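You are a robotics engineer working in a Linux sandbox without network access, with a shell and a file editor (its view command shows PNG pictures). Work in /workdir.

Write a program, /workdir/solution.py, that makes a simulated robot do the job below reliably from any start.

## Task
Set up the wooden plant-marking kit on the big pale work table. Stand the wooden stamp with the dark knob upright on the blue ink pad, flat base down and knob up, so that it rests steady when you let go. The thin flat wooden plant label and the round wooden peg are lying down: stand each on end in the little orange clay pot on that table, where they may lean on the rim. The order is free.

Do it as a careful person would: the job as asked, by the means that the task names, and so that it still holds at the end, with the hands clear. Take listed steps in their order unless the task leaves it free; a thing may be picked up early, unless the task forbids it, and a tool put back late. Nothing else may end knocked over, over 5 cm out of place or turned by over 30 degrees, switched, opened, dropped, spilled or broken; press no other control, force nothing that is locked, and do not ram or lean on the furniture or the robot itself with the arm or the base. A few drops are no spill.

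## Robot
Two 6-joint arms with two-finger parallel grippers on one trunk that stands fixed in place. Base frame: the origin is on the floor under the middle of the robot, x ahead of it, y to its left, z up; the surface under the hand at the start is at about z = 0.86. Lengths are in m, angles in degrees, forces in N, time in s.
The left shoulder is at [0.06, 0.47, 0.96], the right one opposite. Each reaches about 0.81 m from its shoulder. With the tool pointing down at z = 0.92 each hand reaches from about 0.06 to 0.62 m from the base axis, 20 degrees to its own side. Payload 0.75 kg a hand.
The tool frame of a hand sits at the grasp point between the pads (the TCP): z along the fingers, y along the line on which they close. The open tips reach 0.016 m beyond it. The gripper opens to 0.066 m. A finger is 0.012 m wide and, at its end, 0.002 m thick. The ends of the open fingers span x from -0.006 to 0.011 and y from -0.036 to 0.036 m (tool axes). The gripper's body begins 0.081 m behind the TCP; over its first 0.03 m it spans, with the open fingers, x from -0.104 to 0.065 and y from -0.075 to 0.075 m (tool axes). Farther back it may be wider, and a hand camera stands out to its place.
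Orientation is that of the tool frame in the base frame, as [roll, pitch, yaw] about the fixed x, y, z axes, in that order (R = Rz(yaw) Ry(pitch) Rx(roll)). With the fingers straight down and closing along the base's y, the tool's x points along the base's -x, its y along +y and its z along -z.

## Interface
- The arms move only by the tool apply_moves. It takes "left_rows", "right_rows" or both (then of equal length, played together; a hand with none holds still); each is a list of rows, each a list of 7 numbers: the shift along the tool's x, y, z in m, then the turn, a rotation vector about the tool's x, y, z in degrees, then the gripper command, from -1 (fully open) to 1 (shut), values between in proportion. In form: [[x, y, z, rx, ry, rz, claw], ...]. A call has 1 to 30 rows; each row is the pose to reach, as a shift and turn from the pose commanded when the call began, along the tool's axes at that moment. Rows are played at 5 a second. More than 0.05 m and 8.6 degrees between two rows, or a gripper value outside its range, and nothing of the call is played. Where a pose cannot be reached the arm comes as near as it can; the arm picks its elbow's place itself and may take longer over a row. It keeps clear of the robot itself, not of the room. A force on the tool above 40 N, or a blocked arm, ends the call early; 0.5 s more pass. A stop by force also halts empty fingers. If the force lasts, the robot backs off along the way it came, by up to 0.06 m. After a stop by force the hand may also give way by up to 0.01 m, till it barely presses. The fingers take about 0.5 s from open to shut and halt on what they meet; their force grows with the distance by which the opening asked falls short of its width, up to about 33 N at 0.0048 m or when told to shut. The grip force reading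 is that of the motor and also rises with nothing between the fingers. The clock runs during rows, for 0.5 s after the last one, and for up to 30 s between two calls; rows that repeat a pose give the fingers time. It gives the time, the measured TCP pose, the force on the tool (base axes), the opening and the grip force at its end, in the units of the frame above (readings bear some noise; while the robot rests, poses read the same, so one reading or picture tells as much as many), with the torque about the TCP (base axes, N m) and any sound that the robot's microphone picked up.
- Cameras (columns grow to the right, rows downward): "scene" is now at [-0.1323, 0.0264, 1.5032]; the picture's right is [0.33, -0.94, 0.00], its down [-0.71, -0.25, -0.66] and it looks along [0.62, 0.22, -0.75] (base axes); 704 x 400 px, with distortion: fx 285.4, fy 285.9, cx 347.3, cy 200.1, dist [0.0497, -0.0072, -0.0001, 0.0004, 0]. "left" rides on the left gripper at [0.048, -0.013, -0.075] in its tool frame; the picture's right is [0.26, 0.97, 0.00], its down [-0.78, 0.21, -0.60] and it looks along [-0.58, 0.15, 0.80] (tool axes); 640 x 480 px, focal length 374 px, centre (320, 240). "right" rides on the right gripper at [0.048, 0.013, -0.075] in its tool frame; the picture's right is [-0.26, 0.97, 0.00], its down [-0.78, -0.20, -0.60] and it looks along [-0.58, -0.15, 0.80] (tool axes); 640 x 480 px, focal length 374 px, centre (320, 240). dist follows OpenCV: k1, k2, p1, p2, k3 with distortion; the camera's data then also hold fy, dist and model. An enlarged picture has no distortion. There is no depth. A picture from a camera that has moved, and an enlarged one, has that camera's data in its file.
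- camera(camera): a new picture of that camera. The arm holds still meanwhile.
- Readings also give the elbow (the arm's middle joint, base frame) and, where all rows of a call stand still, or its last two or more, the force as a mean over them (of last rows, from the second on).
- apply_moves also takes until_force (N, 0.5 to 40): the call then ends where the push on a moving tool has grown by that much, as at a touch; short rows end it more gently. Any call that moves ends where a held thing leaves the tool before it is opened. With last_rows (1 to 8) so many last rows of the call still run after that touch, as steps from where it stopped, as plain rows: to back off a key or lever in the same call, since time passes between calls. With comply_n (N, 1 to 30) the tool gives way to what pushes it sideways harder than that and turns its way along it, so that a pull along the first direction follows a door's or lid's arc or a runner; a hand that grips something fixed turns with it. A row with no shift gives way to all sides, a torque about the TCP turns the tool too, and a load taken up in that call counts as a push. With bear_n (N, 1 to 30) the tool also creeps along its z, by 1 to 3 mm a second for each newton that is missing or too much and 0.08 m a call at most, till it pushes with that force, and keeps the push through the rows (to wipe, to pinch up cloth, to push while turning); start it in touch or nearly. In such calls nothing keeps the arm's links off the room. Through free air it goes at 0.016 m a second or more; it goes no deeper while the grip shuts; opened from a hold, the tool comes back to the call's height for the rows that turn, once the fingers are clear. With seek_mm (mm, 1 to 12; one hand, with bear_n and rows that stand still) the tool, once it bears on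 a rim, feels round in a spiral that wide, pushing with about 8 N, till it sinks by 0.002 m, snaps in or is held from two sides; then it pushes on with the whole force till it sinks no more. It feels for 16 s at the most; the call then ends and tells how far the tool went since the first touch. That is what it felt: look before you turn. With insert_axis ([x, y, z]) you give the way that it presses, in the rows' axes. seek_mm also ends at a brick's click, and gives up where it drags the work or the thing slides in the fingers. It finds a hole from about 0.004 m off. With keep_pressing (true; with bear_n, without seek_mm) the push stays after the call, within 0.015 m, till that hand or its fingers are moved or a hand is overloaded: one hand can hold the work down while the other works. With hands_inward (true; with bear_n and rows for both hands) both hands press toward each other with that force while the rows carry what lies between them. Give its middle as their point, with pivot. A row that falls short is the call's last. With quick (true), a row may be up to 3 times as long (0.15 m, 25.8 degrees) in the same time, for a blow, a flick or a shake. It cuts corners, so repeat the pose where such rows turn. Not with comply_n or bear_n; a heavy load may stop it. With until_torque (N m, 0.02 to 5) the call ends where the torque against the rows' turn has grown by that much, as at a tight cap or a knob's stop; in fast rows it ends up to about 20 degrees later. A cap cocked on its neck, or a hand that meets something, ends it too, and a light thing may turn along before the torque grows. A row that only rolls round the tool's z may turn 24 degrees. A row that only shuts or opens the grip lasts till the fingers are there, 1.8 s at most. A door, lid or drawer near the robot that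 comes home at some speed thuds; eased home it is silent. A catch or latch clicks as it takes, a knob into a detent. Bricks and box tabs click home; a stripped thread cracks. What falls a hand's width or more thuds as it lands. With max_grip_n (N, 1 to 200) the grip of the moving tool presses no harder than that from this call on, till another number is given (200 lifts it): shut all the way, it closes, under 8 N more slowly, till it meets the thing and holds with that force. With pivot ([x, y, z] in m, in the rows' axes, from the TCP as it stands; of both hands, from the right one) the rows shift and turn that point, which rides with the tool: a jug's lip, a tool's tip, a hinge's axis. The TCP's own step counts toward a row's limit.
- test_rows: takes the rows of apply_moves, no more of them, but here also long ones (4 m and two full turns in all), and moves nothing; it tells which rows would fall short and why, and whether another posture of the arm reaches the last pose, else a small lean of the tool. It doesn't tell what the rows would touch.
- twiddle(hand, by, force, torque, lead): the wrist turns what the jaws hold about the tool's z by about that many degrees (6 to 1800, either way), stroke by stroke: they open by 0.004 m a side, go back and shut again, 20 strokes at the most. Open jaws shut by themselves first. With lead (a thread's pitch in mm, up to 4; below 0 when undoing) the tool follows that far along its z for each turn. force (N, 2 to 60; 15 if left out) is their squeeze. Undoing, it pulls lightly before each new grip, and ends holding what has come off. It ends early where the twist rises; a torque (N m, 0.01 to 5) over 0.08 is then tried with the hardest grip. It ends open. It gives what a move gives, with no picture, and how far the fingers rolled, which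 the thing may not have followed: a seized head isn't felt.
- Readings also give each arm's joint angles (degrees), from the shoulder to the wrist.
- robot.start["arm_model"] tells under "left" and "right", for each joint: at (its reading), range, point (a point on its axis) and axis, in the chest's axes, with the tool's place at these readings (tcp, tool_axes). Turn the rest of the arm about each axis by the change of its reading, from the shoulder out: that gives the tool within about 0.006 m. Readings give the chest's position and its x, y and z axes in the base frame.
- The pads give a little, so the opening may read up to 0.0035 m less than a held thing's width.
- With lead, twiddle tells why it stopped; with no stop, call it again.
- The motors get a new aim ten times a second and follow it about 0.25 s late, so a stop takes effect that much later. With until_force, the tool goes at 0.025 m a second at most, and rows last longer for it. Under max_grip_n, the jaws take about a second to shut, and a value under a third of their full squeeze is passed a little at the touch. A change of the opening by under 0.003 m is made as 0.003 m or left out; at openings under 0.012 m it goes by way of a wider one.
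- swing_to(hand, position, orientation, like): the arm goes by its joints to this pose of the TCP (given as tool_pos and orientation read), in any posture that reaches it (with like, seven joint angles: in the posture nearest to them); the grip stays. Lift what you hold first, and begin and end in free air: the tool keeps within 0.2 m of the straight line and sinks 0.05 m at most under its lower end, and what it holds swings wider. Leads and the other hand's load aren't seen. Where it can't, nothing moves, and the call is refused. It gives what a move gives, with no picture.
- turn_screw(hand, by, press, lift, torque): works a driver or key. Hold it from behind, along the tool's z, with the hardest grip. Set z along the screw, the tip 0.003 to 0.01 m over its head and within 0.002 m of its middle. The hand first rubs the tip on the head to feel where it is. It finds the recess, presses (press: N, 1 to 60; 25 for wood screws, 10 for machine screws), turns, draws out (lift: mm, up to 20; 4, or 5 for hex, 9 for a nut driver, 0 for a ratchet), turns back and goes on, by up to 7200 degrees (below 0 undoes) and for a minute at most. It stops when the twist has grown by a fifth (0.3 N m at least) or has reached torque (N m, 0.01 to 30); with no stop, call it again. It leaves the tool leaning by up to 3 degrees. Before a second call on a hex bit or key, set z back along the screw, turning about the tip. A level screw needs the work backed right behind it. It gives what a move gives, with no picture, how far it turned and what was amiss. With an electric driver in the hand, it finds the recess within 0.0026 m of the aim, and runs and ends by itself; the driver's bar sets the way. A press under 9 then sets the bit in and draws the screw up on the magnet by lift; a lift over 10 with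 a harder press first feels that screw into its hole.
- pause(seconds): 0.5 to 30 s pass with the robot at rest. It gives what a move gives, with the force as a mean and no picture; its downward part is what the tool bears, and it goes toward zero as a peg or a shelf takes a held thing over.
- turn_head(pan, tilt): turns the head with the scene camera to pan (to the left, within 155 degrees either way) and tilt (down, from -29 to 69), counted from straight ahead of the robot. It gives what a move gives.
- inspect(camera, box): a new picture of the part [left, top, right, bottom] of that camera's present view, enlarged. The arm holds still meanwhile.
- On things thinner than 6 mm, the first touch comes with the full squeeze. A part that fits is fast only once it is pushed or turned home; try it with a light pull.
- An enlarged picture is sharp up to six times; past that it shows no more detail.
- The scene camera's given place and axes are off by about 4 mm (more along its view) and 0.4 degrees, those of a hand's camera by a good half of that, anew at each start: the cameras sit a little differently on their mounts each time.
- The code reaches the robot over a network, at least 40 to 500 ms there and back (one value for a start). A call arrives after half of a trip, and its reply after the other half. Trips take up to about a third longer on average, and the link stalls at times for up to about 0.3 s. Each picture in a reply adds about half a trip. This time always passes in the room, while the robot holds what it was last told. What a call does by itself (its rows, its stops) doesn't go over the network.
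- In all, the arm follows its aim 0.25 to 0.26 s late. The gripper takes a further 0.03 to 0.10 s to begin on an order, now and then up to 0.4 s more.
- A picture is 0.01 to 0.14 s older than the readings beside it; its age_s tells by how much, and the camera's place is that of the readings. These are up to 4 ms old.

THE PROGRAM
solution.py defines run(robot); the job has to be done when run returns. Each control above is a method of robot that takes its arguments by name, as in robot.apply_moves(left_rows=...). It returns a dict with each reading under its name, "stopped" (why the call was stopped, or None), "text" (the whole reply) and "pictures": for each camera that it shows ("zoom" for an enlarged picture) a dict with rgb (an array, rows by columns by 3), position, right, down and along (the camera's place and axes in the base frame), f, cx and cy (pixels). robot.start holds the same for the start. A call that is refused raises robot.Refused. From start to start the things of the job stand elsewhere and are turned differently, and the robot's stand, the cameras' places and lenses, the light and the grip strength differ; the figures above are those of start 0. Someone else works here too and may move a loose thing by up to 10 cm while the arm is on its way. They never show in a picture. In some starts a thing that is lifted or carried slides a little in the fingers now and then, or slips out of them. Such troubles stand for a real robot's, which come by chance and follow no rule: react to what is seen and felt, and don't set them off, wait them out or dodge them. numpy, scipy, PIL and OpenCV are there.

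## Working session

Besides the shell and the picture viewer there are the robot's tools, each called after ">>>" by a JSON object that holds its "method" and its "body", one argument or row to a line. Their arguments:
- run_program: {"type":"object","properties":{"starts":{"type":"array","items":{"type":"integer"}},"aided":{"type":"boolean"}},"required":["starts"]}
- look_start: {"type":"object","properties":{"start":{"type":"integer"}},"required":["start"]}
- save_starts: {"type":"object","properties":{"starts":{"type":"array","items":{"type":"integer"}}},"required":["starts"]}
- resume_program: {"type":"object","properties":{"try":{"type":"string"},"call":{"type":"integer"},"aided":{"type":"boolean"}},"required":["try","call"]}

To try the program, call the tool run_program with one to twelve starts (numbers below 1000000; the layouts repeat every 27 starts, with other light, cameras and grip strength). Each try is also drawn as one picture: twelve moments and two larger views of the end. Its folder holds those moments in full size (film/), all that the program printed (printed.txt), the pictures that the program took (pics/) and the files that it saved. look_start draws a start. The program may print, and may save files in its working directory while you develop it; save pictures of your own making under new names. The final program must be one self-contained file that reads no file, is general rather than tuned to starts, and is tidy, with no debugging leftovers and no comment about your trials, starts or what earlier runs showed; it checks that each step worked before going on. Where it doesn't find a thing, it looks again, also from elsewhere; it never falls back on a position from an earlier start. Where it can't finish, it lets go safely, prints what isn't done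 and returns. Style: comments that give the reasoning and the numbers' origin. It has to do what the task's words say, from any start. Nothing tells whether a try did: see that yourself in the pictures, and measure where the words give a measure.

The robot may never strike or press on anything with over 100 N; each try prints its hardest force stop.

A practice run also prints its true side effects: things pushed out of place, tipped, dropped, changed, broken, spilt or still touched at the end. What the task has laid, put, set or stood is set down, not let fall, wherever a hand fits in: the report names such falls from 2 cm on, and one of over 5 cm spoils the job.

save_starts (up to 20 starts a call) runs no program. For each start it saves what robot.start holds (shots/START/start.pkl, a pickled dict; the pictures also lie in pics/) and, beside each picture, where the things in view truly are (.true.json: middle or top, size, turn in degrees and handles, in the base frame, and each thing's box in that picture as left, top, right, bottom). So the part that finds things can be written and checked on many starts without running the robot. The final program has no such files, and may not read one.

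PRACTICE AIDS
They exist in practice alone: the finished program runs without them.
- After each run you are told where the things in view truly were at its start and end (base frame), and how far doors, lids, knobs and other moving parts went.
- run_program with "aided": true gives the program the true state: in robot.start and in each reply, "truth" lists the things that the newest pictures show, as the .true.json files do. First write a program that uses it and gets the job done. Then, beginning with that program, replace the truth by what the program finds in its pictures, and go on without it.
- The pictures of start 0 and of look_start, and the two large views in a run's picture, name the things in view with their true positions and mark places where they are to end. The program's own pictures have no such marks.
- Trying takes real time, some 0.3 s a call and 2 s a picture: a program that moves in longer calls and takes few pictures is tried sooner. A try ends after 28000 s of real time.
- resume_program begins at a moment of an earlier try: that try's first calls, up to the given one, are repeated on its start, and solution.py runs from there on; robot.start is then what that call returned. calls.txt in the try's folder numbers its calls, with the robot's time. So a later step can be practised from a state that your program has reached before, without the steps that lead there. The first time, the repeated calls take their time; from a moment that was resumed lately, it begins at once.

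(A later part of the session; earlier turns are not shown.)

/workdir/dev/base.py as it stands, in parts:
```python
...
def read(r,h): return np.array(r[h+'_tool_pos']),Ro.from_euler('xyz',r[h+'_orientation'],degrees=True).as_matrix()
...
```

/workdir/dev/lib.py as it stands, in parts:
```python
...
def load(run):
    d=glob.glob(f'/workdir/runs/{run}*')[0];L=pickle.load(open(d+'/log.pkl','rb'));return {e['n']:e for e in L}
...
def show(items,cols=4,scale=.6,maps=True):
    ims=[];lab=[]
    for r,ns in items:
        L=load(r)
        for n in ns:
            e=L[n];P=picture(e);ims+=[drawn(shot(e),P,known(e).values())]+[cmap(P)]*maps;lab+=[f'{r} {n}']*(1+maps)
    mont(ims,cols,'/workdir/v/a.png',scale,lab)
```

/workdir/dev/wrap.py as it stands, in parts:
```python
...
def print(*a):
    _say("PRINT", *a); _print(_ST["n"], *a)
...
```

>>> {"method": "run_program", "body": {
  "starts": [72,78,79,80,81,82,83,84,85,86,87,88],
  "aided": true
}}

```text
start 72: the program ran to its end; ended at 179 s after 147 calls; force stops 0; side effects: none; picture: runs/021_start72/film.png
truly, at the start (base frame, m): rubber stamp middle [0.298, 0.355, 0.896], turned -20.0 degrees; ink pad middle [0.368, 0.471, 0.867], turned -79.0 degrees; dolly peg middle [0.438, 0.045, 0.867], turned -1.0 degrees; seedling pot middle [0.485, 0.221, 0.894], turned -96.0 degrees; plant label middle [0.276, 0.202, 0.862], turned 152.0 degrees; citrus press ram middle [0.65, -0.35, 1.122], slid to 0.0 (shut 0.0, open 0.075); nutcracker ram middle [0.65, -0.57, 1.05], slid to 0.0 (shut 0.0, open 0.06); grain mill crank middle [0.597, 0.407, 0.965], turned to 0.0 degrees (shut 0.0, open 360.0); nutcracker lever middle [0.715, -0.606, 1.182], turned to 0.0 degrees (shut 0.0, open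 110.0); citrus press lever middle [0.716, -0.386, 1.294], turned to 0.0 degrees (shut 0.0, open 110.0); drinking glass middle [0.65, -0.35, 0.91], turned -71.0 degrees
truly, at the end (base frame, m): rubber stamp middle [0.366, 0.468, 0.911], turned -62.0 degrees; ink pad middle [0.368, 0.471, 0.867], turned -79.0 degrees; dolly peg middle [0.485, 0.242, 0.913], turned -90.0 degrees; seedling pot middle [0.485, 0.221, 0.894], turned -96.0 degrees; plant label middle [0.489, 0.196, 0.92], turned -164.0 degrees; nutcracker ram middle [0.65, -0.57, 1.05], slid to 0.0 (shut 0.0, open 0.06); grain mill crank middle [0.597, 0.407, 0.965], turned to 0.0 degrees (shut 0.0, open 360.0)
truly, parts that move: citrus press ram slides from 0 (shut) to 75 (open) mm: 0 at the start, 0 to 0 on the way, 0 at the end; nutcracker ram slides from 0 (shut) to 60 (open) mm: 0 at the start, 0 to 0 on the way, 0 at the end; grain mill crank turns from 0 (shut) to 360 (open) degrees: 0 at the start, 0 to 0 on the way, 0 at the end; nutcracker lever turns from 0 (shut) to 110 (open) degrees: 0 at the start, 0 to 0 on the way, 0 at the end; citrus press lever turns from 0 (shut) to 110 (open) degrees: 0 at the start, 0 to 0 on the way, 0 at the end; coffee mill crank turns from 0 (shut) to 360 (open) degrees: 0 at the start, 0 to 0 on the way, 0 at the end
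147 Done: the stamp stands on the pad, the peg and the label in the pot.

start 78: the program ran to its end; ended at 219 s after 159 calls; force stops 1, the hardest at 40 N; side effects: none; picture: runs/021_start78/film.png
truly, at the start (base frame, m): rubber stamp middle [0.429, 0.445, 0.896], turned -6.0 degrees; ink pad middle [0.441, 0.359, 0.867], turned -90.0 degrees; dolly peg middle [0.303, 0.047, 0.867], turned 145.0 degrees; seedling pot middle [0.298, 0.17, 0.894], turned 159.0 degrees; plant label middle [0.328, 0.345, 0.862], turned 7.0 degrees; grain mill crank middle [0.597, 0.407, 0.965], turned to 0.0 degrees (shut 0.0, open 360.0); citrus press ram middle [0.65, -0.35, 1.122], slid to 0.0 (shut 0.0, open 0.075); nutcracker ram middle [0.65, -0.57, 1.05], slid to 0.0 (shut 0.0, open 0.06); nutcracker lever middle [0.715, -0.606, 1.182], turned to 0.0 degrees (shut 0.0, open 110.0); citrus press lever middle [0.716, -0.386, 1.294], turned to 0.0 degrees (shut 0.0, open 110.0)
truly, at the end (base frame, m): rubber stamp middle [0.442, 0.359, 0.911], turned -72.0 degrees; ink pad middle [0.441, 0.359, 0.867], turned -90.0 degrees; dolly peg middle [0.284, 0.16, 0.913], turned 40.0 degrees; seedling pot middle [0.299, 0.17, 0.894], turned 159.0 degrees; plant label middle [0.321, 0.187, 0.924], turned -46.0 degrees; nutcracker ram middle [0.65, -0.57, 1.05], slid to 0.0 (shut 0.0, open 0.06); grain mill crank middle [0.597, 0.407, 0.965], turned to 0.0 degrees (shut 0.0, open 360.0)
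truly, parts that move: grain mill crank turns from 0 (shut) to 360 (open) degrees: 0 at the start, 0 to 0 on the way, 0 at the end; citrus press ram slides from 0 (shut) to 75 (open) mm: 0 at the start, 0 to 0 on the way, 0 at the end; nutcracker ram slides from 0 (shut) to 60 (open) mm: 0 at the start, 0 to 0 on the way, 0 at the end; nutcracker lever turns from 0 (shut) to 110 (open) degrees: 0 at the start, 0 to 0 on the way, 0 at the end; citrus press lever turns from 0 (shut) to 110 (open) degrees: 0 at the start, 0 to 0 on the way, 0 at the end; coffee mill crank turns from 0 (shut) to 360 (open) degrees: 0 at the start, 0 to 0 on the way, 0 at the end
103 Trying again: the left arm was stopped (stopped in row 1 (left hand): the force on the tool passed its limit at 40 N (the readings are from after the stop); the commanded pose is now the measured one).
159 Done: the stamp stands on the pad, the peg and the label in the pot.

start 79: the program ran to its end; ended at 210 s after 148 calls; force stops 0; side effects: none; picture: runs/021_start79/film.png
truly, at the start (base frame, m): rubber stamp middle [0.358, 0.199, 0.896], turned 58.0 degrees; ink pad middle [0.446, 0.183, 0.867], turned -61.0 degrees; dolly peg middle [0.455, -0.088, 0.867], turned -120.0 degrees; seedling pot middle [0.339, -0.015, 0.894], turned -24.0 degrees; plant label middle [0.225, 0.187, 0.862], turned -19.0 degrees; citrus press ram middle [0.65, -0.35, 1.122], slid to 0.0 (shut 0.0, open 0.075); nutcracker ram middle [0.65, -0.57, 1.05], slid to 0.0 (shut 0.0, open 0.06); coffee mill crank middle [0.619, 0.01, 1.051], turned to 0.0 degrees (shut 0.0, open 360.0); grain mill crank middle [0.597, 0.407, 0.965], turned to 0.0 degrees (shut 0.0, open 360.0); nutcracker lever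 middle [0.715, -0.606, 1.182], turned to 0.0 degrees (shut 0.0, open 110.0)
truly, at the end (base frame, m): rubber stamp middle [0.446, 0.184, 0.911], turned 101.0 degrees; ink pad middle [0.446, 0.183, 0.867], turned -61.0 degrees; dolly peg middle [0.355, -0.006, 0.915], turned 30.0 degrees; seedling pot middle [0.339, -0.015, 0.894], turned -24.0 degrees; plant label middle [0.325, -0.036, 0.922], turned 143.0 degrees; nutcracker ram middle [0.65, -0.57, 1.05], slid to 0.0 (shut 0.0, open 0.06); grain mill crank middle [0.597, 0.407, 0.965], turned to 0.0 degrees (shut 0.0, open 360.0)
truly, parts that move: citrus press ram slides from 0 (shut) to 75 (open) mm: 0 at the start, 0 to 0 on the way, 0 at the end; nutcracker ram slides from 0 (shut) to 60 (open) mm: 0 at the start, 0 to 0 on the way, 0 at the end; coffee mill crank turns from 0 (shut) to 360 (open) degrees: 0 at the start, 0 to 0 on the way, 0 at the end; grain mill crank turns from 0 (shut) to 360 (open) degrees: 0 at the start, 0 to 0 on the way, 0 at the end; nutcracker lever turns from 0 (shut) to 110 (open) degrees: 0 at the start, 0 to 0 on the way, 0 at the end; citrus press lever turns from 0 (shut) to 110 (open) degrees: 0 at the start, 0 to 0 on the way, 0 at the end
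53 Trying again: the peg is not where it was.
148 Done: the stamp stands on the pad, the peg and the label in the pot.

start 80: the program ran to its end; ended at 243 s after 169 calls; force stops 0; side effects: none; picture: runs/021_start80/film.png
truly, at the start (base frame, m): rubber stamp middle [0.3, 0.091, 0.896], turned -180.0 degrees; ink pad middle [0.552, 0.068, 0.867], turned -132.0 degrees; dolly peg middle [0.423, -0.177, 0.867], turned -139.0 degrees; seedling pot middle [0.518, -0.068, 0.894], turned -3.0 degrees; plant label middle [0.349, 0.002, 0.862], turned -22.0 degrees; coffee mill crank middle [0.669, -0.04, 1.051], turned to 0.0 degrees (shut 0.0, open 360.0)
truly, at the end (base frame, m): rubber stamp middle [0.554, 0.067, 0.911], turned -127.0 degrees; ink pad middle [0.552, 0.068, 0.867], turned -132.0 degrees; dolly peg middle [0.521, -0.048, 0.914], turned -86.0 degrees; seedling pot middle [0.519, -0.067, 0.894], turned -4.0 degrees; plant label middle [0.535, -0.086, 0.923], turned -145.0 degrees
truly, parts that move: coffee mill crank turns from 0 (shut) to 360 (open) degrees: 0 at the start, 0 to 0 on the way, 0 at the end; grain mill crank turns from 0 (shut) to 360 (open) degrees: 0 at the start, 0 to 0 on the way, 0 at the end; citrus press ram slides from 0 (shut) to 75 (open) mm: 0 at the start, 0 to 0 on the way, 0 at the end; nutcracker ram slides from 0 (shut) to 60 (open) mm: 0 at the start, 0 to 0 on the way, 0 at the end; citrus press lever turns from 0 (shut) to 110 (open) degrees: 0 at the start, 0 to 0 on the way, 0 at the end
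103 Trying again: the label is not where it was.
169 Done: the stamp stands on the pad, the peg and the label in the pot.

start 81: the program ran to its end; ended at 272 s after 153 calls; force stops 0; side effects: none; picture: runs/021_start81/film.png
truly, at the start (base frame, m): rubber stamp middle [0.306, 0.234, 0.896], turned -30.0 degrees; ink pad middle [0.546, 0.146, 0.867], turned -108.0 degrees; dolly peg middle [0.368, -0.087, 0.867], turned 134.0 degrees; seedling pot middle [0.358, 0.096, 0.894], turned 80.0 degrees; plant label middle [0.258, -0.02, 0.862], turned -145.0 degrees; coffee mill crank middle [0.619, -0.04, 1.051], turned to 0.0 degrees (shut 0.0, open 360.0); grain mill crank middle [0.597, 0.358, 0.965], turned to 0.0 degrees (shut 0.0, open 360.0)
truly, at the end (base frame, m): rubber stamp middle [0.547, 0.152, 0.911], turned -91.0 degrees; ink pad middle [0.546, 0.146, 0.867], turned -108.0 degrees; dolly peg middle [0.352, 0.078, 0.915], turned -122.0 degrees; seedling pot middle [0.358, 0.096, 0.894], turned 80.0 degrees; plant label middle [0.359, 0.121, 0.922], turned 1.0 degrees; nutcracker ram middle [0.65, -0.62, 1.05], slid to 0.0 (shut 0.0, open 0.06); citrus press ram middle [0.65, -0.4, 1.122], slid to 0.0 (shut 0.0, open 0.075); grain mill crank middle [0.597, 0.358, 0.965], turned to 0.0 degrees (shut 0.0, open 360.0)
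truly, parts that move: coffee mill crank turns from 0 (shut) to 360 (open) degrees: 0 at the start, 0 to 0 on the way, 0 at the end; grain mill crank turns from 0 (shut) to 360 (open) degrees: 0 at the start, 0 to 0 on the way, 0 at the end; citrus press ram slides from 0 (shut) to 75 (open) mm: 0 at the start, 0 to 0 on the way, 0 at the end; nutcracker ram slides from 0 (shut) to 60 (open) mm: 0 at the start, 0 to 0 on the way, 0 at the end; nutcracker lever turns from 0 (shut) to 110 (open) degrees: 0 at the start, 0 to 0 on the way, 0 at the end; citrus press lever turns from 0 (shut) to 110 (open) degrees: 0 at the start, 0 to 0 on the way, 0 at the end
51 Trying again: the peg is not where it was.
153 Done: the stamp stands on the pad, the peg and the label in the pot.

start 82: the program ran to its end; ended at 188 s after 132 calls; force stops 0; side effects: none; picture: runs/021_start82/film.png
truly, at the start (base frame, m): rubber stamp middle [0.285, 0.08, 0.896], turned -3.0 degrees; ink pad middle [0.518, 0.078, 0.867], turned 34.0 degrees; dolly peg middle [0.246, -0.28, 0.867], turned 84.0 degrees; seedling pot middle [0.343, -0.055, 0.894], turned 147.0 degrees; plant label middle [0.25, -0.019, 0.862], turned 173.0 degrees; coffee mill crank middle [0.619, -0.04, 1.051], turned to 0.0 degrees (shut 0.0, open 360.0); citrus press ram middle [0.65, -0.4, 1.122], slid to 0.0 (shut 0.0, open 0.075); grain mill crank middle [0.597, 0.357, 0.965], turned to 0.0 degrees (shut 0.0, open 360.0); pottery mug middle [0.696, -0.169, 0.906], turned -140.0 degrees
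truly, at the end (base frame, m): rubber stamp middle [0.517, 0.079, 0.911], turned 43.0 degrees; ink pad middle [0.518, 0.078, 0.867], turned 35.0 degrees; dolly peg middle [0.337, -0.037, 0.915], turned 125.0 degrees; seedling pot middle [0.343, -0.055, 0.894], turned 147.0 degrees; plant label middle [0.322, -0.07, 0.921], turned -55.0 degrees; nutcracker ram middle [0.65, -0.62, 1.05], slid to 0.0 (shut 0.0, open 0.06); citrus press ram middle [0.65, -0.4, 1.122], slid to 0.0 (shut 0.0, open 0.075)
truly, parts that move: coffee mill crank turns from 0 (shut) to 360 (open) degrees: 0 at the start, 0 to 0 on the way, 0 at the end; citrus press ram slides from 0 (shut) to 75 (open) mm: 0 at the start, 0 to 0 on the way, 0 at the end; grain mill crank turns from 0 (shut) to 360 (open) degrees: 0 at the start, 0 to 0 on the way, 0 at the end; nutcracker ram slides from 0 (shut) to 60 (open) mm: 0 at the start, 0 to 0 on the way, 0 at the end; citrus press lever turns from 0 (shut) to 110 (open) degrees: 0 at the start, 0 to 0 on the way, 0 at the end; nutcracker lever turns from 0 (shut) to 110 (open) degrees: 0 at the start, 0 to 0 on the way, 0 at the end
132 Done: the stamp stands on the pad, the peg and the label in the pot.

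start 83: the program ran to its end; ended at 297 s after 174 calls; force stops 0; side effects: none; picture: runs/021_start83/film.png
truly, at the start (base frame, m): rubber stamp middle [0.371, 0.433, 0.896], turned 23.0 degrees; ink pad middle [0.435, 0.327, 0.867], turned -162.0 degrees; dolly peg middle [0.287, 0.056, 0.867], turned 128.0 degrees; seedling pot middle [0.479, 0.159, 0.894], turned 8.0 degrees; plant label middle [0.25, 0.229, 0.862], turned 130.0 degrees; grain mill crank middle [0.597, 0.407, 0.965], turned to 0.0 degrees (shut 0.0, open 360.0); citrus press ram middle [0.65, -0.35, 1.122], slid to 0.0 (shut 0.0, open 0.075); nutcracker ram middle [0.65, -0.57, 1.05], slid to 0.0 (shut 0.0, open 0.06); nutcracker lever middle [0.715, -0.606, 1.182], turned to 0.0 degrees (shut 0.0, open 110.0); enamel bowl middle [0.71, 0.275, 0.891], turned -75.0 degrees; citrus press lever middle [0.716, -0.386, 1.294], turned to 0.0 degrees (shut 0.0, open 110.0); drinking glass middle [0.65, -0.35, 0.91], turned -71.0 degrees
truly, at the end (base frame, m): rubber stamp middle [0.434, 0.328, 0.911], turned 20.0 degrees; ink pad middle [0.435, 0.327, 0.867], turned -162.0 degrees; dolly peg middle [0.469, 0.142, 0.913], turned 46.0 degrees; seedling pot middle [0.479, 0.159, 0.894], turned 8.0 degrees; plant label middle [0.486, 0.184, 0.924], turned 173.0 degrees; nutcracker ram middle [0.65, -0.57, 1.05], slid to 0.0 (shut 0.0, open 0.06); grain mill crank middle [0.597, 0.407, 0.965], turned to 0.0 degrees (shut 0.0, open 360.0)
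truly, parts that move: grain mill crank turns from 0 (shut) to 360 (open) degrees: 0 at the start, 0 to 0 on the way, 0 at the end; citrus press ram slides from 0 (shut) to 75 (open) mm: 0 at the start, 0 to 0 on the way, 0 at the end; nutcracker ram slides from 0 (shut) to 60 (open) mm: 0 at the start, 0 to 0 on the way, 0 at the end; nutcracker lever turns from 0 (shut) to 110 (open) degrees: 0 at the start, 0 to 0 on the way, 0 at the end; citrus press lever turns from 0 (shut) to 110 (open) degrees: 0 at the start, 0 to 0 on the way, 0 at the end; coffee mill crank turns from 0 (shut) to 360 (open) degrees: 0 at the start, 0 to 0 on the way, 0 at the end
98 Trying again: the label is not where it was.
125 Trying again: the left arm was stopped (stopped in row 6 (left hand): the held thing left the tool; the commanded pose is now the measured one).
174 Done: the stamp stands on the pad, the peg and the label in the pot.

start 84: the program ran to its end; ended at 242 s after 175 calls; force stops 0; side effects: none; picture: runs/021_start84/film.png
truly, at the start (base frame, m): rubber stamp middle [0.401, 0.294, 0.896], turned -23.0 degrees; ink pad middle [0.512, 0.231, 0.867], turned 166.0 degrees; dolly peg middle [0.335, -0.014, 0.867], turned -136.0 degrees; seedling pot middle [0.346, 0.169, 0.894], turned -84.0 degrees; plant label middle [0.245, 0.132, 0.862], turned -122.0 degrees; grain mill crank middle [0.597, 0.357, 0.965], turned to 0.0 degrees (shut 0.0, open 360.0); citrus press ram middle [0.65, -0.4, 1.122], slid to 0.0 (shut 0.0, open 0.075); nutcracker ram middle [0.65, -0.62, 1.05], slid to 0.0 (shut 0.0, open 0.06); enamel bowl middle [0.71, 0.225, 0.891], turned -75.0 degrees; drinking glass middle [0.65, -0.4, 0.91], turned -71.0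 degrees
truly, at the end (base frame, m): rubber stamp middle [0.512, 0.229, 0.911], turned 2.0 degrees; ink pad middle [0.512, 0.231, 0.867], turned 166.0 degrees; dolly peg middle [0.35, 0.177, 0.908], turned -27.0 degrees; seedling pot middle [0.357, 0.166, 0.894], turned -80.0 degrees; plant label middle [0.349, 0.143, 0.922], turned -23.0 degrees; nutcracker ram middle [0.65, -0.62, 1.05], slid to 0.0 (shut 0.0, open 0.06); citrus press ram middle [0.65, -0.4, 1.122], slid to 0.0 (shut 0.0, open 0.075); grain mill crank middle [0.597, 0.357, 0.965], turned to 0.0 degrees (shut 0.0, open 360.0)
truly, parts that move: grain mill crank turns from 0 (shut) to 360 (open) degrees: 0 at the start, 0 to 0 on the way, 0 at the end; citrus press ram slides from 0 (shut) to 75 (open) mm: 0 at the start, 0 to 0 on the way, 0 at the end; nutcracker ram slides from 0 (shut) to 60 (open) mm: 0 at the start, 0 to 0 on the way, 0 at the end; coffee mill crank turns from 0 (shut) to 360 (open) degrees: 0 at the start, 0 to 0 on the way, 0 at the end
175 Done: the stamp stands on the pad, the peg and the label in the pot.

start 85: the program ran to its end; ended at 265 s after 168 calls; force stops 0; side effects: none; picture: runs/021_start85/film.png
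truly, at the start (base frame, m): rubber stamp middle [0.334, 0.237, 0.896], turned 79.0 degrees; ink pad middle [0.545, 0.181, 0.867], turned -179.0 degrees; dolly peg middle [0.328, 0.064, 0.867], turned 6.0 degrees; seedling pot middle [0.438, 0.057, 0.894], turned -161.0 degrees; plant label middle [0.247, 0.15, 0.862], turned -26.0 degrees; grain mill crank middle [0.597, 0.357, 0.965], turned to 0.0 degrees (shut 0.0, open 360.0); citrus press ram middle [0.65, -0.4, 1.122], slid to 0.0 (shut 0.0, open 0.075); nutcracker ram middle [0.65, -0.62, 1.05], slid to 0.0 (shut 0.0, open 0.06); enamel bowl middle [0.71, 0.225, 0.891], turned -75.0 degrees; coffee mill crank middle [0.619, -0.04, 1.051], turned to 0.0 degrees (shut 0.0, open 360.0); drinking glass middle [0.65, -0.4, 0.91], turned -71.0 degrees
truly, at the end (base frame, m): rubber stamp middle [0.549, 0.182, 0.911], turned 163.0 degrees; ink pad middle [0.545, 0.181, 0.867], turned -179.0 degrees; dolly peg middle [0.42, 0.056, 0.914], turned 5.0 degrees; seedling pot middle [0.438, 0.057, 0.894], turned -161.0 degrees; plant label middle [0.445, 0.082, 0.923], turned 170.0 degrees; nutcracker ram middle [0.65, -0.62, 1.05], slid to 0.0 (shut 0.0, open 0.06); citrus press ram middle [0.65, -0.4, 1.122], slid to 0.0 (shut 0.0, open 0.075); grain mill crank middle [0.597, 0.357, 0.965], turned to 0.0 degrees (shut 0.0, open 360.0)
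truly, parts that move: grain mill crank turns from 0 (shut) to 360 (open) degrees: 0 at the start, 0 to 0 on the way, 0 at the end; citrus press ram slides from 0 (shut) to 75 (open) mm: 0 at the start, 0 to 0 on the way, 0 at the end; nutcracker ram slides from 0 (shut) to 60 (open) mm: 0 at the start, 0 to 0 on the way, 0 at the end; coffee mill crank turns from 0 (shut) to 360 (open) degrees: 0 at the start, 0 to 0 on the way, 0 at the end
162 Trying again: the stamp is not where it was.
168 Done: the stamp stands on the pad, the peg and the label in the pot.

start 86: the program ran to its end; ended at 192 s after 140 calls; force stops 0; side effects: none; picture: runs/021_start86/film.png
truly, at the start (base frame, m): rubber stamp middle [0.377, 0.356, 0.896], turned 98.0 degrees; ink pad middle [0.424, 0.231, 0.867], turned -164.0 degrees; dolly peg middle [0.301, 0.098, 0.867], turned -27.0 degrees; seedling pot middle [0.486, 0.074, 0.894], turned -55.0 degrees; plant label middle [0.245, 0.258, 0.862], turned 164.0 degrees; grain mill crank middle [0.597, 0.357, 0.965], turned to 0.0 degrees (shut 0.0, open 360.0); citrus press ram middle [0.65, -0.4, 1.122], slid to 0.0 (shut 0.0, open 0.075); nutcracker ram middle [0.65, -0.62, 1.05], slid to 0.0 (shut 0.0, open 0.06); drinking glass middle [0.65, -0.4, 0.91], turned -71.0 degrees
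truly, at the end (base frame, m): rubber stamp middle [0.419, 0.228, 0.911], turned 29.0 degrees; ink pad middle [0.424, 0.231, 0.867], turned -164.0 degrees; dolly peg middle [0.493, 0.057, 0.914], turned 95.0 degrees; seedling pot middle [0.486, 0.074, 0.894], turned -55.0 degrees; plant label middle [0.489, 0.099, 0.923], turned 170.0 degrees; nutcracker ram middle [0.65, -0.62, 1.05], slid to 0.0 (shut 0.0, open 0.06); citrus press ram middle [0.65, -0.4, 1.122], slid to 0.0 (shut 0.0, open 0.075); grain mill crank middle [0.597, 0.357, 0.965], turned to 0.0 degrees (shut 0.0, open 360.0)
truly, parts that move: grain mill crank turns from 0 (shut) to 360 (open) degrees: 0 at the start, 0 to 0 on the way, 0 at the end; citrus press ram slides from 0 (shut) to 75 (open) mm: 0 at the start, 0 to 0 on the way, 0 at the end; nutcracker ram slides from 0 (shut) to 60 (open) mm: 0 at the start, 0 to 0 on the way, 0 at the end; coffee mill crank turns from 0 (shut) to 360 (open) degrees: 0 at the start, 0 to 0 on the way, 0 at the end
140 Done: the stamp stands on the pad, the peg and the label in the pot.

start 87: the program ran to its end; ended at 189 s after 136 calls; force stops 0; side effects: none; picture: runs/021_start87/film.png
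truly, at the start (base frame, m): rubber stamp middle [0.316, 0.243, 0.896], turned 150.0 degrees; ink pad middle [0.6, 0.133, 0.867], turned 77.0 degrees; dolly peg middle [0.411, -0.193, 0.867], turned 139.0 degrees; seedling pot middle [0.447, 0.132, 0.894], turned 13.0 degrees; plant label middle [0.327, -0.047, 0.862], turned 44.0 degrees; coffee mill crank middle [0.669, 0.01, 1.051], turned to 0.0 degrees (shut 0.0, open 360.0); grain mill crank middle [0.647, 0.407, 0.965], turned to 0.0 degrees (shut 0.0, open 360.0)
truly, at the end (base frame, m): rubber stamp middle [0.597, 0.132, 0.911], turned 85.0 degrees; ink pad middle [0.6, 0.133, 0.867], turned 77.0 degrees; dolly peg middle [0.452, 0.147, 0.915], turned 86.0 degrees; seedling pot middle [0.447, 0.132, 0.894], turned 13.0 degrees; plant label middle [0.428, 0.114, 0.923], turned 135.0 degrees
truly, parts that move: coffee mill crank turns from 0 (shut) to 360 (open) degrees: 0 at the start, 0 to 0 on the way, 0 at the end; grain mill crank turns from 0 (shut) to 360 (open) degrees: 0 at the start, 0 to 0 on the way, 0 at the end; citrus press ram slides from 0 (shut) to 75 (open) mm: 0 at the start, 0 to 0 on the way, 0 at the end; citrus press lever turns from 0 (shut) to 110 (open) degrees: 0 at the start, 0 to 0 on the way, 0 at the end; nutcracker ram slides from 0 (shut) to 60 (open) mm: 0 at the start, 0 to 0 on the way, 0 at the end
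136 Done: the stamp stands on the pad, the peg and the label in the pot.

start 88: the program ran to its end; ended at 211 s after 145 calls; force stops 0; side effects: none; picture: runs/021_start88/film.png
truly, at the start (base frame, m): rubber stamp middle [0.364, 0.204, 0.896], turned -83.0 degrees; ink pad middle [0.534, 0.303, 0.867], turned -111.0 degrees; dolly peg middle [0.515, -0.125, 0.867], turned 155.0 degrees; seedling pot middle [0.474, 0.024, 0.894], turned -80.0 degrees; plant label middle [0.324, -0.024, 0.862], turned -42.0 degrees; coffee mill crank middle [0.619, 0.01, 1.051], turned to 0.0 degrees (shut 0.0, open 360.0); grain mill crank middle [0.597, 0.407, 0.965], turned to 0.0 degrees (shut 0.0, open 360.0)
truly, at the end (base frame, m): rubber stamp middle [0.533, 0.302, 0.911], turned -95.0 degrees; ink pad middle [0.534, 0.303, 0.867], turned -112.0 degrees; dolly peg middle [0.479, 0.04, 0.915], turned 80.0 degrees; seedling pot middle [0.473, 0.023, 0.894], turned -80.0 degrees; plant label middle [0.468, -0.002, 0.924], turned 0.0 degrees; nutcracker ram middle [0.65, -0.57, 1.05], slid to 0.0 (shut 0.0, open 0.06); grain mill crank middle [0.597, 0.407, 0.965], turned to 0.0 degrees (shut 0.0, open 360.0)
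truly, parts that move: coffee mill crank turns from 0 (shut) to 360 (open) degrees: 0 at the start, 0 to 0 on the way, 0 at the end; grain mill crank turns from 0 (shut) to 360 (open) degrees: 0 at the start, 0 to 0 on the way, 0 at the end; nutcracker ram slides from 0 (shut) to 60 (open) mm: 0 at the start, 0 to 0 on the way, 0 at the end; citrus press ram slides from 0 (shut) to 75 (open) mm: 0 at the start, 0 to 0 on the way, 0 at the end; citrus press lever turns from 0 (shut) to 110 (open) degrees: 0 at the start, 0 to 0 on the way, 0 at the end; nutcracker lever turns from 0 (shut) to 110 (open) degrees: 0 at the start, 0 to 0 on the way, 0 at the end
145 Done: the stamp stands on the pad, the peg and the label in the pot.
```

```bash
cd /workdir && python3 dev/sm.py 021 | grep -E "start(72|78|84|85)"; echo; awk '$1>=84 && $1<=106' runs/021_start78/events.txt | cut -c1-210; echo; awk '$1>=86' runs/021_start84/events.txt | cut -c1-190 | grep -v "find pad\|find stamp\|find None"; echo; awk '$1>=150' runs/021_start85/events.txt | cut -c1-190
```

```text
021_start72 |stamp g23.5 c0.7 mh-4,1,4,-0,-6,-0 c0.1 mh-0,-0,1,-0,-0,-0 mh-0,-0,-0,-0,0,-0 loT-3.5 |label |peg loT-0.2 g10.7 c0.9 mh-18,1,37,-0,-24,0 c0.3 mh7,-3,8,0,-0,-0 mh-8,4,-6,-0,-0,0 loF-3. p:18/0.69 |label loT-4.7 g16.8 c2.3 mh-4,1,3,0,-2,0 mh1,0,-1,-0,1,-0 loT0.5 p:18/0.69 l:29/0.35 l:29/0.35 l:20/0.86 <147 Done: the stamp stands on the pad,>
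021_start78 |stamp g22.4 c0.4 mh3,2,-6,-0,3,0 mh0,0,1,-0,-0,-1 loT0.2 |label |peg loT5.9 g10.8 c1.7 mh2,0,1,-0,-0,1 mh2,6,-12,-0,6,2 loF-3.8 p:161/0.75 |label <103 stopped in row 1 (left hand): the > <103 the left arm was stopped (stopped > p:161/0.75 |label loT4.3 g17.0 c2.6 mhNO p:161/0.77 mh1,3,-3,-0,-0,1 ASIDE c2.5 mhNO mhNO loF-3.8 p:13/0.52 l:22/0.85 p:13/0.52 <159 Done: the stamp stands on the pad,>
021_start84 |stamp g22.7 c0.3 mh1,-1,2,0,2,0 mh1,-0,-0,0,0,-0 loT-0.6 |label |peg loT11.1 g10.7 c0.8 mhNO mh7,2,-10,-0,1,0 ASIDE c1.1 mh1,-2,4,0,-0,-0 mhNO loT-2.7 p:19/0.38 |label loT3.5 g16.8 c2.4 mh-12,8,2,-0,-1,1 mh-1,0,-6,-0,3,-0 BFalse p:28/0.40 mh-1,2,-10,0,4,0 ASIDE c2.2 mh-1,-1,-3,0,0,-1 mh-7,3,18,-1,-11,1 BFalse p:29/0.66 mh-8,-1,23,0,-14,-0 ASIDE c4.1 mh2,-1,-2,0,1,-0 mh-1,1,4,-0,-2,0 loT3.8 p:32/0.59 l:29/0.41 l:24/0.40 <175 Done: the stamp stands on the pad,>
021_start85 |stamp g23.7 c0.6 mh0,-0,3,1,-2,2 mh-0,0,0,0,-0,1 loT-1. |label |peg loT5.8 g10.9 c1.0 mh0,2,0,-0,0,1 mh-2,0,2,-0,-2,0 loF-2.8 p:11/0.79 |label loT1.4 g16.8 c1.4 mhNO p:11/0.79 mh-4,1,5,-0,-3,0 ASIDE c1.5 mh-2,1,1,-0,0,0 mh1,1,-2,-0,0,0 loT-0.9 p:15/0.71 l:19/0.80 p:11/0.76 |stamp BFalse <162 the stamp is not where it was.> p:14/0.70 l:19/0.80 p:11/0.75 <168 Done: the stamp stands on the pad,>

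 85 118.0 find pad [446.6 366.  867.5] lean 0
 85 118.0 find pot [302.2 174.4 894. ] lean 0
 86 118.0 find stamp [445.6 364.6 911. ] lean 0
 86 118.0 find None
 86 118.0 find label [332.  350.8 862. ] lean 90
 87 118.0 search_pot peg [286.1 162.8 914.3] lean 161 c0.75 s0.74
 87 118.0 plan_transfer left label cost 3.0 tilt 20 
 87 118.0 plan_transfer right label cost inf tilt 10 DETOUR
 88 128.3 travel left [ 10. -27. 123.  17.  71. 101.] miss [-0.5 -0.3 -0.1  0.6  0.3  0. ] open 0.0659
 89 128.3 look left label ['label', 'pad', 'stamp'] [-0.8  0.6 -0.5] mm [-0.1  0.4 -0.3] deg
 89 128.3 confirm [-0.  0.  0.]
 90 130.2 travel left [  1. -10. 134.  24.  56.  85.] miss [ 0.8 -0.2 -0.3 -0.3  0.3  0.1] open 0.0659
 91 131.8 grip 0.044 -> 0.0440 0.0 N
 92 131.8 look left label ['label'] [ 1.6 -0.8 -0.7] mm [-0.1  0.1 -0.1] deg
 92 131.8 confirm [-0.  0.  0.]
 93 133.2 settle [325.2 403.1 895.9] miss [-0.9 -0.4 -0.9] mm [-0.   0.1 -0. ] deg
 94 133.2 look left label ['label'] [ 0.2 -0.2 -0.5] mm [ 0.  -0.  -0.1] deg
 94 133.2 confirm [-0.  0.  0.]
 95 134.3 settle [329.6 403.  890. ] miss [ 0.1  0.2 -1.3] mm [0.1 0.2 0.3] deg
103 141.5 STOPPED stopped in row 1 (left hand): the force on the tool passed its limit at 40 N (the readings are from after the stop); the commanded pose is now the measured one
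103 141.5 PRINT Trying again: the left arm was stopped (stopped in row 1 (left hand): the force on the tool passed its limit at 40 N (the readings are from after the stop); the commanded pose is now the measure
106 149.1 travel left [-22. -27.  97.   0. 109. -22.] miss [-0.6 -0.7  0.5  0.7 -0.2 -0.6] open 0.0440

 93 124.8 lower True [-1.1 -1.8 -2.7] mm [ 1.   1.3 -0.2] deg F [-2.8, 0.1, 1.7] steps [-1.6 -1.6 -1.9 -3.9 -0.5 -0.4 -0.4 -0.5 -0.3 -0.4]
 94 126.3 grip 0.030 -> 0.0298 0.1 N
 97 135.5 travel left [-23. -26.  97.   0. 109. -23.] miss [-0.5 -1.1  0.6  1.6 -0.7 -1. ] open 0.0298
 98 137.5 grip 0.066 -> 0.0657 0.1 N
101 137.5 find pot [354.2 173.  894. ] lean 0
102 137.5 find label [252.1 131.5 862. ] lean 90
103 137.5 search_pot peg [356.3 152.8 914.3] lean 19 c0.38 s0.68
103 137.5 plan_transfer left label cost 3.2 tilt 10 
103 137.5 plan_transfer right label cost 8.3 tilt 28 
106 156.9 travel left [  95.    2.  102.  -36.   80. -155.] miss [ 0.4  0.4  0.9 -0.8  0.1  1.2] open 0.0657
107 156.9 look left label ['label', 'pad', 'pot', 'stamp'] [-8.  -1.4 -0.4] mm [ 0.6 -0.7  0.1] deg
107 156.9 confirm [ 0. -0. -0.]
108 160.7 travel left [  66.   -1.  120.   -7.   53. -141.] miss [ 0.6  1.4 -0.7 -0.3  0.2  0.9] open 0.0657
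109 162.1 grip 0.044 -> 0.0439 0.1 N
110 162.1 look left label ['label'] [ 1.8  2.9 -3.9] mm [ 0.2 -0.1  0.3] deg
110 162.1 confirm [-0.  0.  0.]
111 163.7 settle [209.5 157.7 896.2] miss [ 1.5  2.1 -0.3] mm [0.1 0.  0.1] deg
112 163.7 look left label ['label'] [ 0.5 -0.  -0.6] mm [0.  0.  0.1] deg
112 163.7 confirm [-0.  0.  0.]
114 166.0 settle [210.8 154.8 890.3] miss [-0.1 -0.  -0.8] mm [ 0.  -0.1 -0.2] deg
120 171.7 lower True [-1.  -0.5  3.5] mm [-0.5 -0.4 -0.6] deg F [-3.4, 7.2, 2.6] steps [-1.5 -3.1 -3.  -1.8  0.  -0.2]
121 173.2 grip 0.000 -> 0.0168 33.2 N
122 175.2 plan_goal cost 2.4 tilt 88
124 183.2 travel left [   9.   11.  114.   87.   90. -123.] miss [-0.2 -0.2 -0.3  0.2 -0.3 -0.4] open 0.0168
125 183.2 look left pot [] [0. 0. 0.] mm [0. 0. 0.] deg
126 183.2 in_place True pot
126 183.2 see_hold True tool frame foot [-12.2   7.5   2.2] mm [-0.5 -1.2  1.4] deg, middle [-11.9   6.    1. ]
127 185.3 settle [ 361.8  216.6 1049.9] miss [ 1.2 -0.8  2.4] mm [-0.6  0.3  0.4] deg
130 189.5 settle [361.8 216.6 974.9] miss [ 0.8 -1.1 -2.1] mm [ 0.2 -0.7  0.4] deg
131 189.5 see_hold True tool frame foot [-0.7  0.5 -6.4] mm [-0.1  3.  -0.3] deg, middle [-1.2  0.7 -3.4]
131 189.5 in_place False pot
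133 193.5 travel left [   9.    8.  114.   86.   91. -123.] miss [ 0.   0.2 -0.2  0.   0.3  0.3] open 0.0168
136 193.5 find pot [377.2 194.7 894. ] lean 0
137 193.5 search_pot peg [386.8 214.2 911.5] lean 28 c0.40 s0.84
138 193.5 see_hold True tool frame foot [-0.8  1.5 -9.5] mm [0.  4.4 0.5] deg, middle [-1.5  1.  -4.9]
138 193.5 look_from_aside 
138 193.5 plan_goal cost 2.2 tilt 76
139 198.0 travel left [  14.   16.  100.   71.   97. -121.] miss [-0.1  0.3  0.5  0.2 -0.1  0. ] open 0.0168
140 198.0 look left pot [] [0. 0. 0.] mm [0. 0. 0.] deg
141 198.0 in_place True pot
141 198.0 see_hold True tool frame foot [-0.7 -1.1 -3.4] mm [ 0.   0.5 -0.6] deg, middle [-0.7 -0.6 -2.8]
142 199.9 settle [ 356.6  194.2 1049.3] miss [0.  0.1 1.4] mm [-0.  -0.7 -0.1] deg
143 202.0 settle [356.6 194.2 974.3] miss [-1.8 -0.4  0.1] mm [ 0.2  0.  -0.4] deg
144 202.0 see_hold True tool frame foot [-6.9  3.3 18.3] mm [ -0.7 -11.3   1. ] deg, middle [-4.4  2.1  6.8]
144 202.0 in_place False pot
146 206.1 travel left [  15.   14.   97.   71.   97. -118.] miss [-0.1 -0.1  0.3  0.  -0.2 -0.1] open 0.0168
149 206.1 find pot [364.3 170.7 894. ] lean 0
150 206.1 search_pot peg [360.7 184.6 911. ] lean 29 c0.66 s0.76
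151 206.1 see_hold True tool frame foot [-7.7 -1.  23.3] mm [  0.1 -14.1  -0.5] deg, middle [-4.3 -0.5  9. ]
151 206.1 look_from_aside 
151 206.1 plan_goal cost 4.1 tilt 64
152 210.8 travel left [  22.   26.   76.   59.  104. -104.] miss [-0.3  0.2 -0.1  0.1 -0.1  0.2] open 0.0168
153 210.8 look left pot [] [0. 0. 0.] mm [0. 0. 0.] deg
154 210.8 in_place True pot
154 210.8 see_hold True tool frame foot [ 1.8 -1.3 -2.5] mm [ 0.1  0.7 -0.2] deg, middle [ 1.6 -1.2 -1.8]
156 213.6 settle [ 370.   155.7 1051.5] miss [-0.9 -0.  -1.4] mm [ 0.2  0.2 -0. ] deg
157 215.8 settle [370.  155.7 976.5] miss [-0.4 -1.4  1.2] mm [0.  0.1 0.1] deg
158 215.8 see_hold True tool frame foot [-1.2  1.1  4.1] mm [-0.4 -2.1  0.3] deg, middle [-0.5  0.7  2.1]
158 215.8 in_place True pot
165 223.2 lower True [-0.6 -3.8  3.8] mm [-0.7  1.1  0.2] deg F [-11.2, 3.1, 3.0] steps [-4.7 -0.9 -0.6 -0.1 -0.2 -0.3 -0.4]
166 225.2 grip 0.034 -> 0.0338 0.0 N
169 235.3 travel left [-23. -24.  94.   0. 110. -23.] miss [-1.2 -1.6  0.4  1.1 -0.1 -1.3] open 0.0338
170 237.2 grip 0.066 -> 0.0657 0.0 N
173 237.2 find pot [367.3 167.2 894. ] lean 0
175 237.2 search_pot peg [360.3 180.4 909.6] lean 32 c0.59 s0.67
175 237.2 search_pot label [347.4 163.8 919.5] lean 29 c0.41 s0.83
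175 237.2 search_pot label [357.  146.2 921.6] lean 24 c0.40 s0.67
175 237.2 PRINT Done: the stamp stands on the pad, the peg and the label in the pot.
175 237.2 cpu 26

150 222.2 travel left [ 37.   8.  95.  21.  73. -96.] miss [ 0.1 -0.   0.3 -0.1 -0.1  0.1] open 0.0659
151 222.2 look left None ['pot'] [ 0.5  0.2 -0.5] mm [ 0.1  0.  -0. ] deg
152 224.9 travel left [  25.   13.   87.   20.   56. -109.] miss [-0.   0.2 -0.1 -0.3  0.3 -0.3] open 0.0659
153 224.9 look left None ['pad', 'pot'] [ 0.8 -1.1  0.6] mm [-0.   0.  -0.1] deg
155 233.1 travel left [-22. -28.  99.   0. 110. -22.] miss [-1.5 -0.7  0.2  1.   0.  -1.2] open 0.0659
156 238.0 travel right [ 19.   6. 107.  41.  77. -58.] miss [-0.   0.1  0.8 -0.6 -0.2  1. ] open 0.0659
157 238.0 look right None ['pad', 'pot'] [ 3.3 -2.5 -0.1] mm [-0.1 -0.7 -1.5] deg
158 243.3 travel right [-22. -25.  95.   0. 110. -22.] miss [ 0.9 -0.3 -0.3  0.1 -0.4  0.4] open 0.0659
158 243.3 plan_transfer left stamp cost 1.9 tilt 40 
158 243.3 plan_transfer right stamp cost inf tilt 0 DETOUR
160 252.3 travel left [ 13.  14.  75.  20.  67. 157.] miss [-0.1 -0.3  0.3  0.8 -0.2  0.6] open 0.0659
161 252.3 look left stamp ['pad', 'pot'] [ 1.  -3.6  0.8] mm [-0.4 -0.1  0. ] deg
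162 252.3 in_place False stamp
162 252.3 PRINT Trying again: the stamp is not where it was.
164 261.3 travel left [-23. -28.  99.   0. 110. -23.] miss [-0.2 -0.3  0.2 -0.  -0.1 -0.5] open 0.0659
166 261.3 find pad [555.7 184.1 867.5] lean 0
166 261.3 find pot [446.1  58.8 894. ] lean 0
167 261.3 find stamp [556.  184.2 911. ] lean 0
167 261.3 find None
167 261.3 find None
168 261.3 search_pot peg [430.1  74.  915.5] lean 14 c0.70 s0.67
168 261.3 search_pot label [451.3  83.8 923.5] lean 19 c0.80 s0.87
168 261.3 search_pot peg [423.6  56.  916.1] lean 11 c0.75 s0.73
168 261.3 PRINT Done: the stamp stands on the pad, the peg and the label in the pot.
168 261.3 cpu 33
```

```bash
cd /workdir && python3 -c "
exec(open('dev/lib.py').read())
L=load('021_start78')
for n in range(95,105):r=L[n]['rep'];print(n,np.array(r['left_tool_pos'])*1000,r['left_wrist_force'],r['left_joint angles'])
for r in('021_start84',):
  L=load(r);last={}
  for n,e in L.items():
    for t in e['rep'].get('truth') or []:
        if t['name'] in('seedling pot','dolly peg') and n>55:
            s=(t['centre'],t['tilt'])
            if t['name'][0]=='s' and last.get(t['name'])!=s or t['name'][0]=='d' and e['pics'] and n>94 and last.get(t['name'])!=s:print(n,t['name'],*s)
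            last[t['name']]=s if (t['name'][0]=='s' or e['pics']) else last.get(t['name'])
show([('021_start84',[103,126,131,136,141,144,149,154,158,175])],5,.55,False)
"; awk '$1>=50 && $1<=92' runs/021_start84/events.txt | cut -c1-190 | grep "lower\|look\|settle"; awk '$1>=140 && $1<=150' runs/021_start85/events.txt | cut -c1-190
```

```text
95 [324.7 397.5 884.5] [13.8, -0.2, -0.9] [1.0, -8.4, 0.0, 138.9, 28.0, 46.2, 83.3]
96 [324.9 397.7 884.1] [0.7, 1.8, 6.7] [0.8, -8.4, 0.0, 139.0, 28.4, 46.1, 82.7]
97 [324.1 398.  880.7] [1.8, 1.9, 7.0] [0.8, -7.7, 0.0, 139.0, 28.3, 45.9, 82.8]
98 [323.  397.9 877.6] [1.7, 2.3, 6.9] [0.9, -7.1, 0.0, 139.0, 28.3, 45.9, 82.8]
99 [322.8 397.8 876.9] [-1.7, 1.0, 11.5] [0.9, -7.0, 0.0, 139.1, 28.4, 45.9, 82.8]
100 [323.  398.  876.8] [-6.5, 1.6, 17.5] [0.8, -6.9, 0.0, 139.1, 28.5, 45.9, 82.8]
101 [322.9 398.2 876.6] [-12.4, 2.2, 22.1] [0.6, -6.8, 0.0, 139.0, 28.6, 46.0, 82.9]
102 [323.4 398.5 876.5] [-11.4, 4.3, 32.1] [0.4, -6.7, 0.0, 139.0, 29.0, 46.1, 82.5]
103 [323.4 398.5 876.5] [-0.9, 1.4, 6.7] [0.4, -6.5, 0.0, 138.8, 28.8, 46.4, 83.0]
104 [324.4 400.8 921.3] [0.4, -2.1, -11.1] [0.3, -12.7, 0.0, 134.3, 24.3, 55.6, 89.6]
56 seedling pot [0.346, 0.169, 0.894] 0
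93 seedling pot [0.345, 0.172, 0.894] 0
99 dolly peg [0.346, 0.155, 0.912] 71
128 seedling pot [0.361, 0.197, 0.901] 43
129 seedling pot [0.358, 0.195, 0.901] 39
130 seedling pot [0.365, 0.194, 0.901] 39
131 dolly peg [0.386, 0.206, 0.908] 104
132 seedling pot [0.365, 0.193, 0.901] 38
133 seedling pot [0.365, 0.194, 0.901] 38
134 dolly peg [0.381, 0.211, 0.905] 110
139 seedling pot [0.363, 0.191, 0.901] 34
140 dolly peg [0.38, 0.209, 0.906] 110
140 seedling pot [0.364, 0.192, 0.901] 36
142 seedling pot [0.363, 0.191, 0.901] 34
143 seedling pot [0.354, 0.17, 0.894] 0
144 dolly peg [0.351, 0.183, 0.909] 119
157 seedling pot [0.357, 0.167, 0.894] 0
158 dolly peg [0.35, 0.177, 0.908] 121
159 seedling pot [0.357, 0.166, 0.894] 0
164 seedling pot [0.358, 0.166, 0.894] 0
165 seedling pot [0.357, 0.166, 0.894] 0
 52  73.8 look left peg ['pad', 'peg', 'pot', 'stamp'] [-10.5  -0.7   0.6] mm [ 0.1  0.3 -0.4] deg
 55  78.1 look left peg ['label', 'peg'] [ 1.9 -0.6  0.8] mm [-0.1  0.1  0.2] deg
 56  79.9 settle [375.8  16.8 895.3] miss [0.9 0.  1.5] mm [-0.1 -0.4 -0.1] deg
 57  79.9 look left peg ['peg'] [ 0.2 -0.1  0.1] mm [-0.  0.  0.] deg
 58  81.3 settle [377.3  15.3 889.3] miss [ 0.1  0.8 -1.1] mm [0.1 0.3 0.2] deg
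 64  87.1 lower True [ 1.5  0.7 11.1] mm [-0.7  0.3  0.5] deg F [-14.0, 13.7, 2.6] steps [-1.7  0.   0.   0.   0.   0. ]
 68  94.8 look left pot ['stamp'] [-0.2 -0.5 -0.3] mm [-0.   0.  -0.1] deg
 74 102.2 look_from_aside 
 76 107.2 look left pot [] [0. 0. 0.] mm [0. 0. 0.] deg
 79 110.1 settle [ 356.6  152.1 1056.3] miss [-0.5 -0.1 -0.6] mm [ 0.1 -0.2  0. ] deg
 82 114.2 settle [356.6 152.1 981.3] miss [-0.1  0.5 -1.1] mm [ 0.  -0.2 -0. ] deg
140 200.5 find pad [555.7 184.1 867.5] lean 0
140 200.5 find pot [446.1  58.8 894. ] lean 0
140 200.5 find None
140 200.5 find None
140 200.5 find None
141 200.5 search_pot peg [430.   73.9 915.5] lean 15 c0.71 s0.67
141 200.5 search_pot label [451.3  83.8 923.5] lean 19 c0.80 s0.87
141 200.5 search_pot peg [423.6  56.  916.1] lean 11 c0.76 s0.73
141 200.5 find None
142 209.0 travel left [ 10.  15.  77.  29.  76. -57.] miss [-0.2  0.4 -0.3  0.   0.2  0.4] open 0.0659
143 209.0 look left None ['pad', 'pot'] [2.7 2.6 6.2] mm [-0.1 -0.9 -0.4] deg
144 211.6 travel left [ 21.  24.  81.  37.  66. -55.] miss [-0.   0.1 -1.  -0.3  0.4  0.8] open 0.0659
145 211.6 look left None ['pad', 'pot'] [-0.2  1.7  0.5] mm [ 0.1  0.2 -0.1] deg
146 215.4 travel left [  5.  -2. 106.  12.  91. -60.] miss [ 1.1  0.7  0.1 -0.4  0.2 -0.6] open 0.0659
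147 215.4 look left None ['pad', 'pot'] [ 0.1  1.  -0.6] mm [0.5 0.1 0.2] deg
148 218.6 travel left [ 14.  10.  85.  -3.  77. -74.] miss [-0.1 -0.2  0.   0.1 -0.2  0.3] open 0.0659
149 218.6 look left None ['pad', 'pot'] [ 0.3 -0.2  1. ] mm [-0.  -0.1  0. ] deg
150 222.2 travel left [ 37.   8.  95.  21.  73. -96.] miss [ 0.1 -0.   0.3 -0.1 -0.1  0.1] open 0.0659
```

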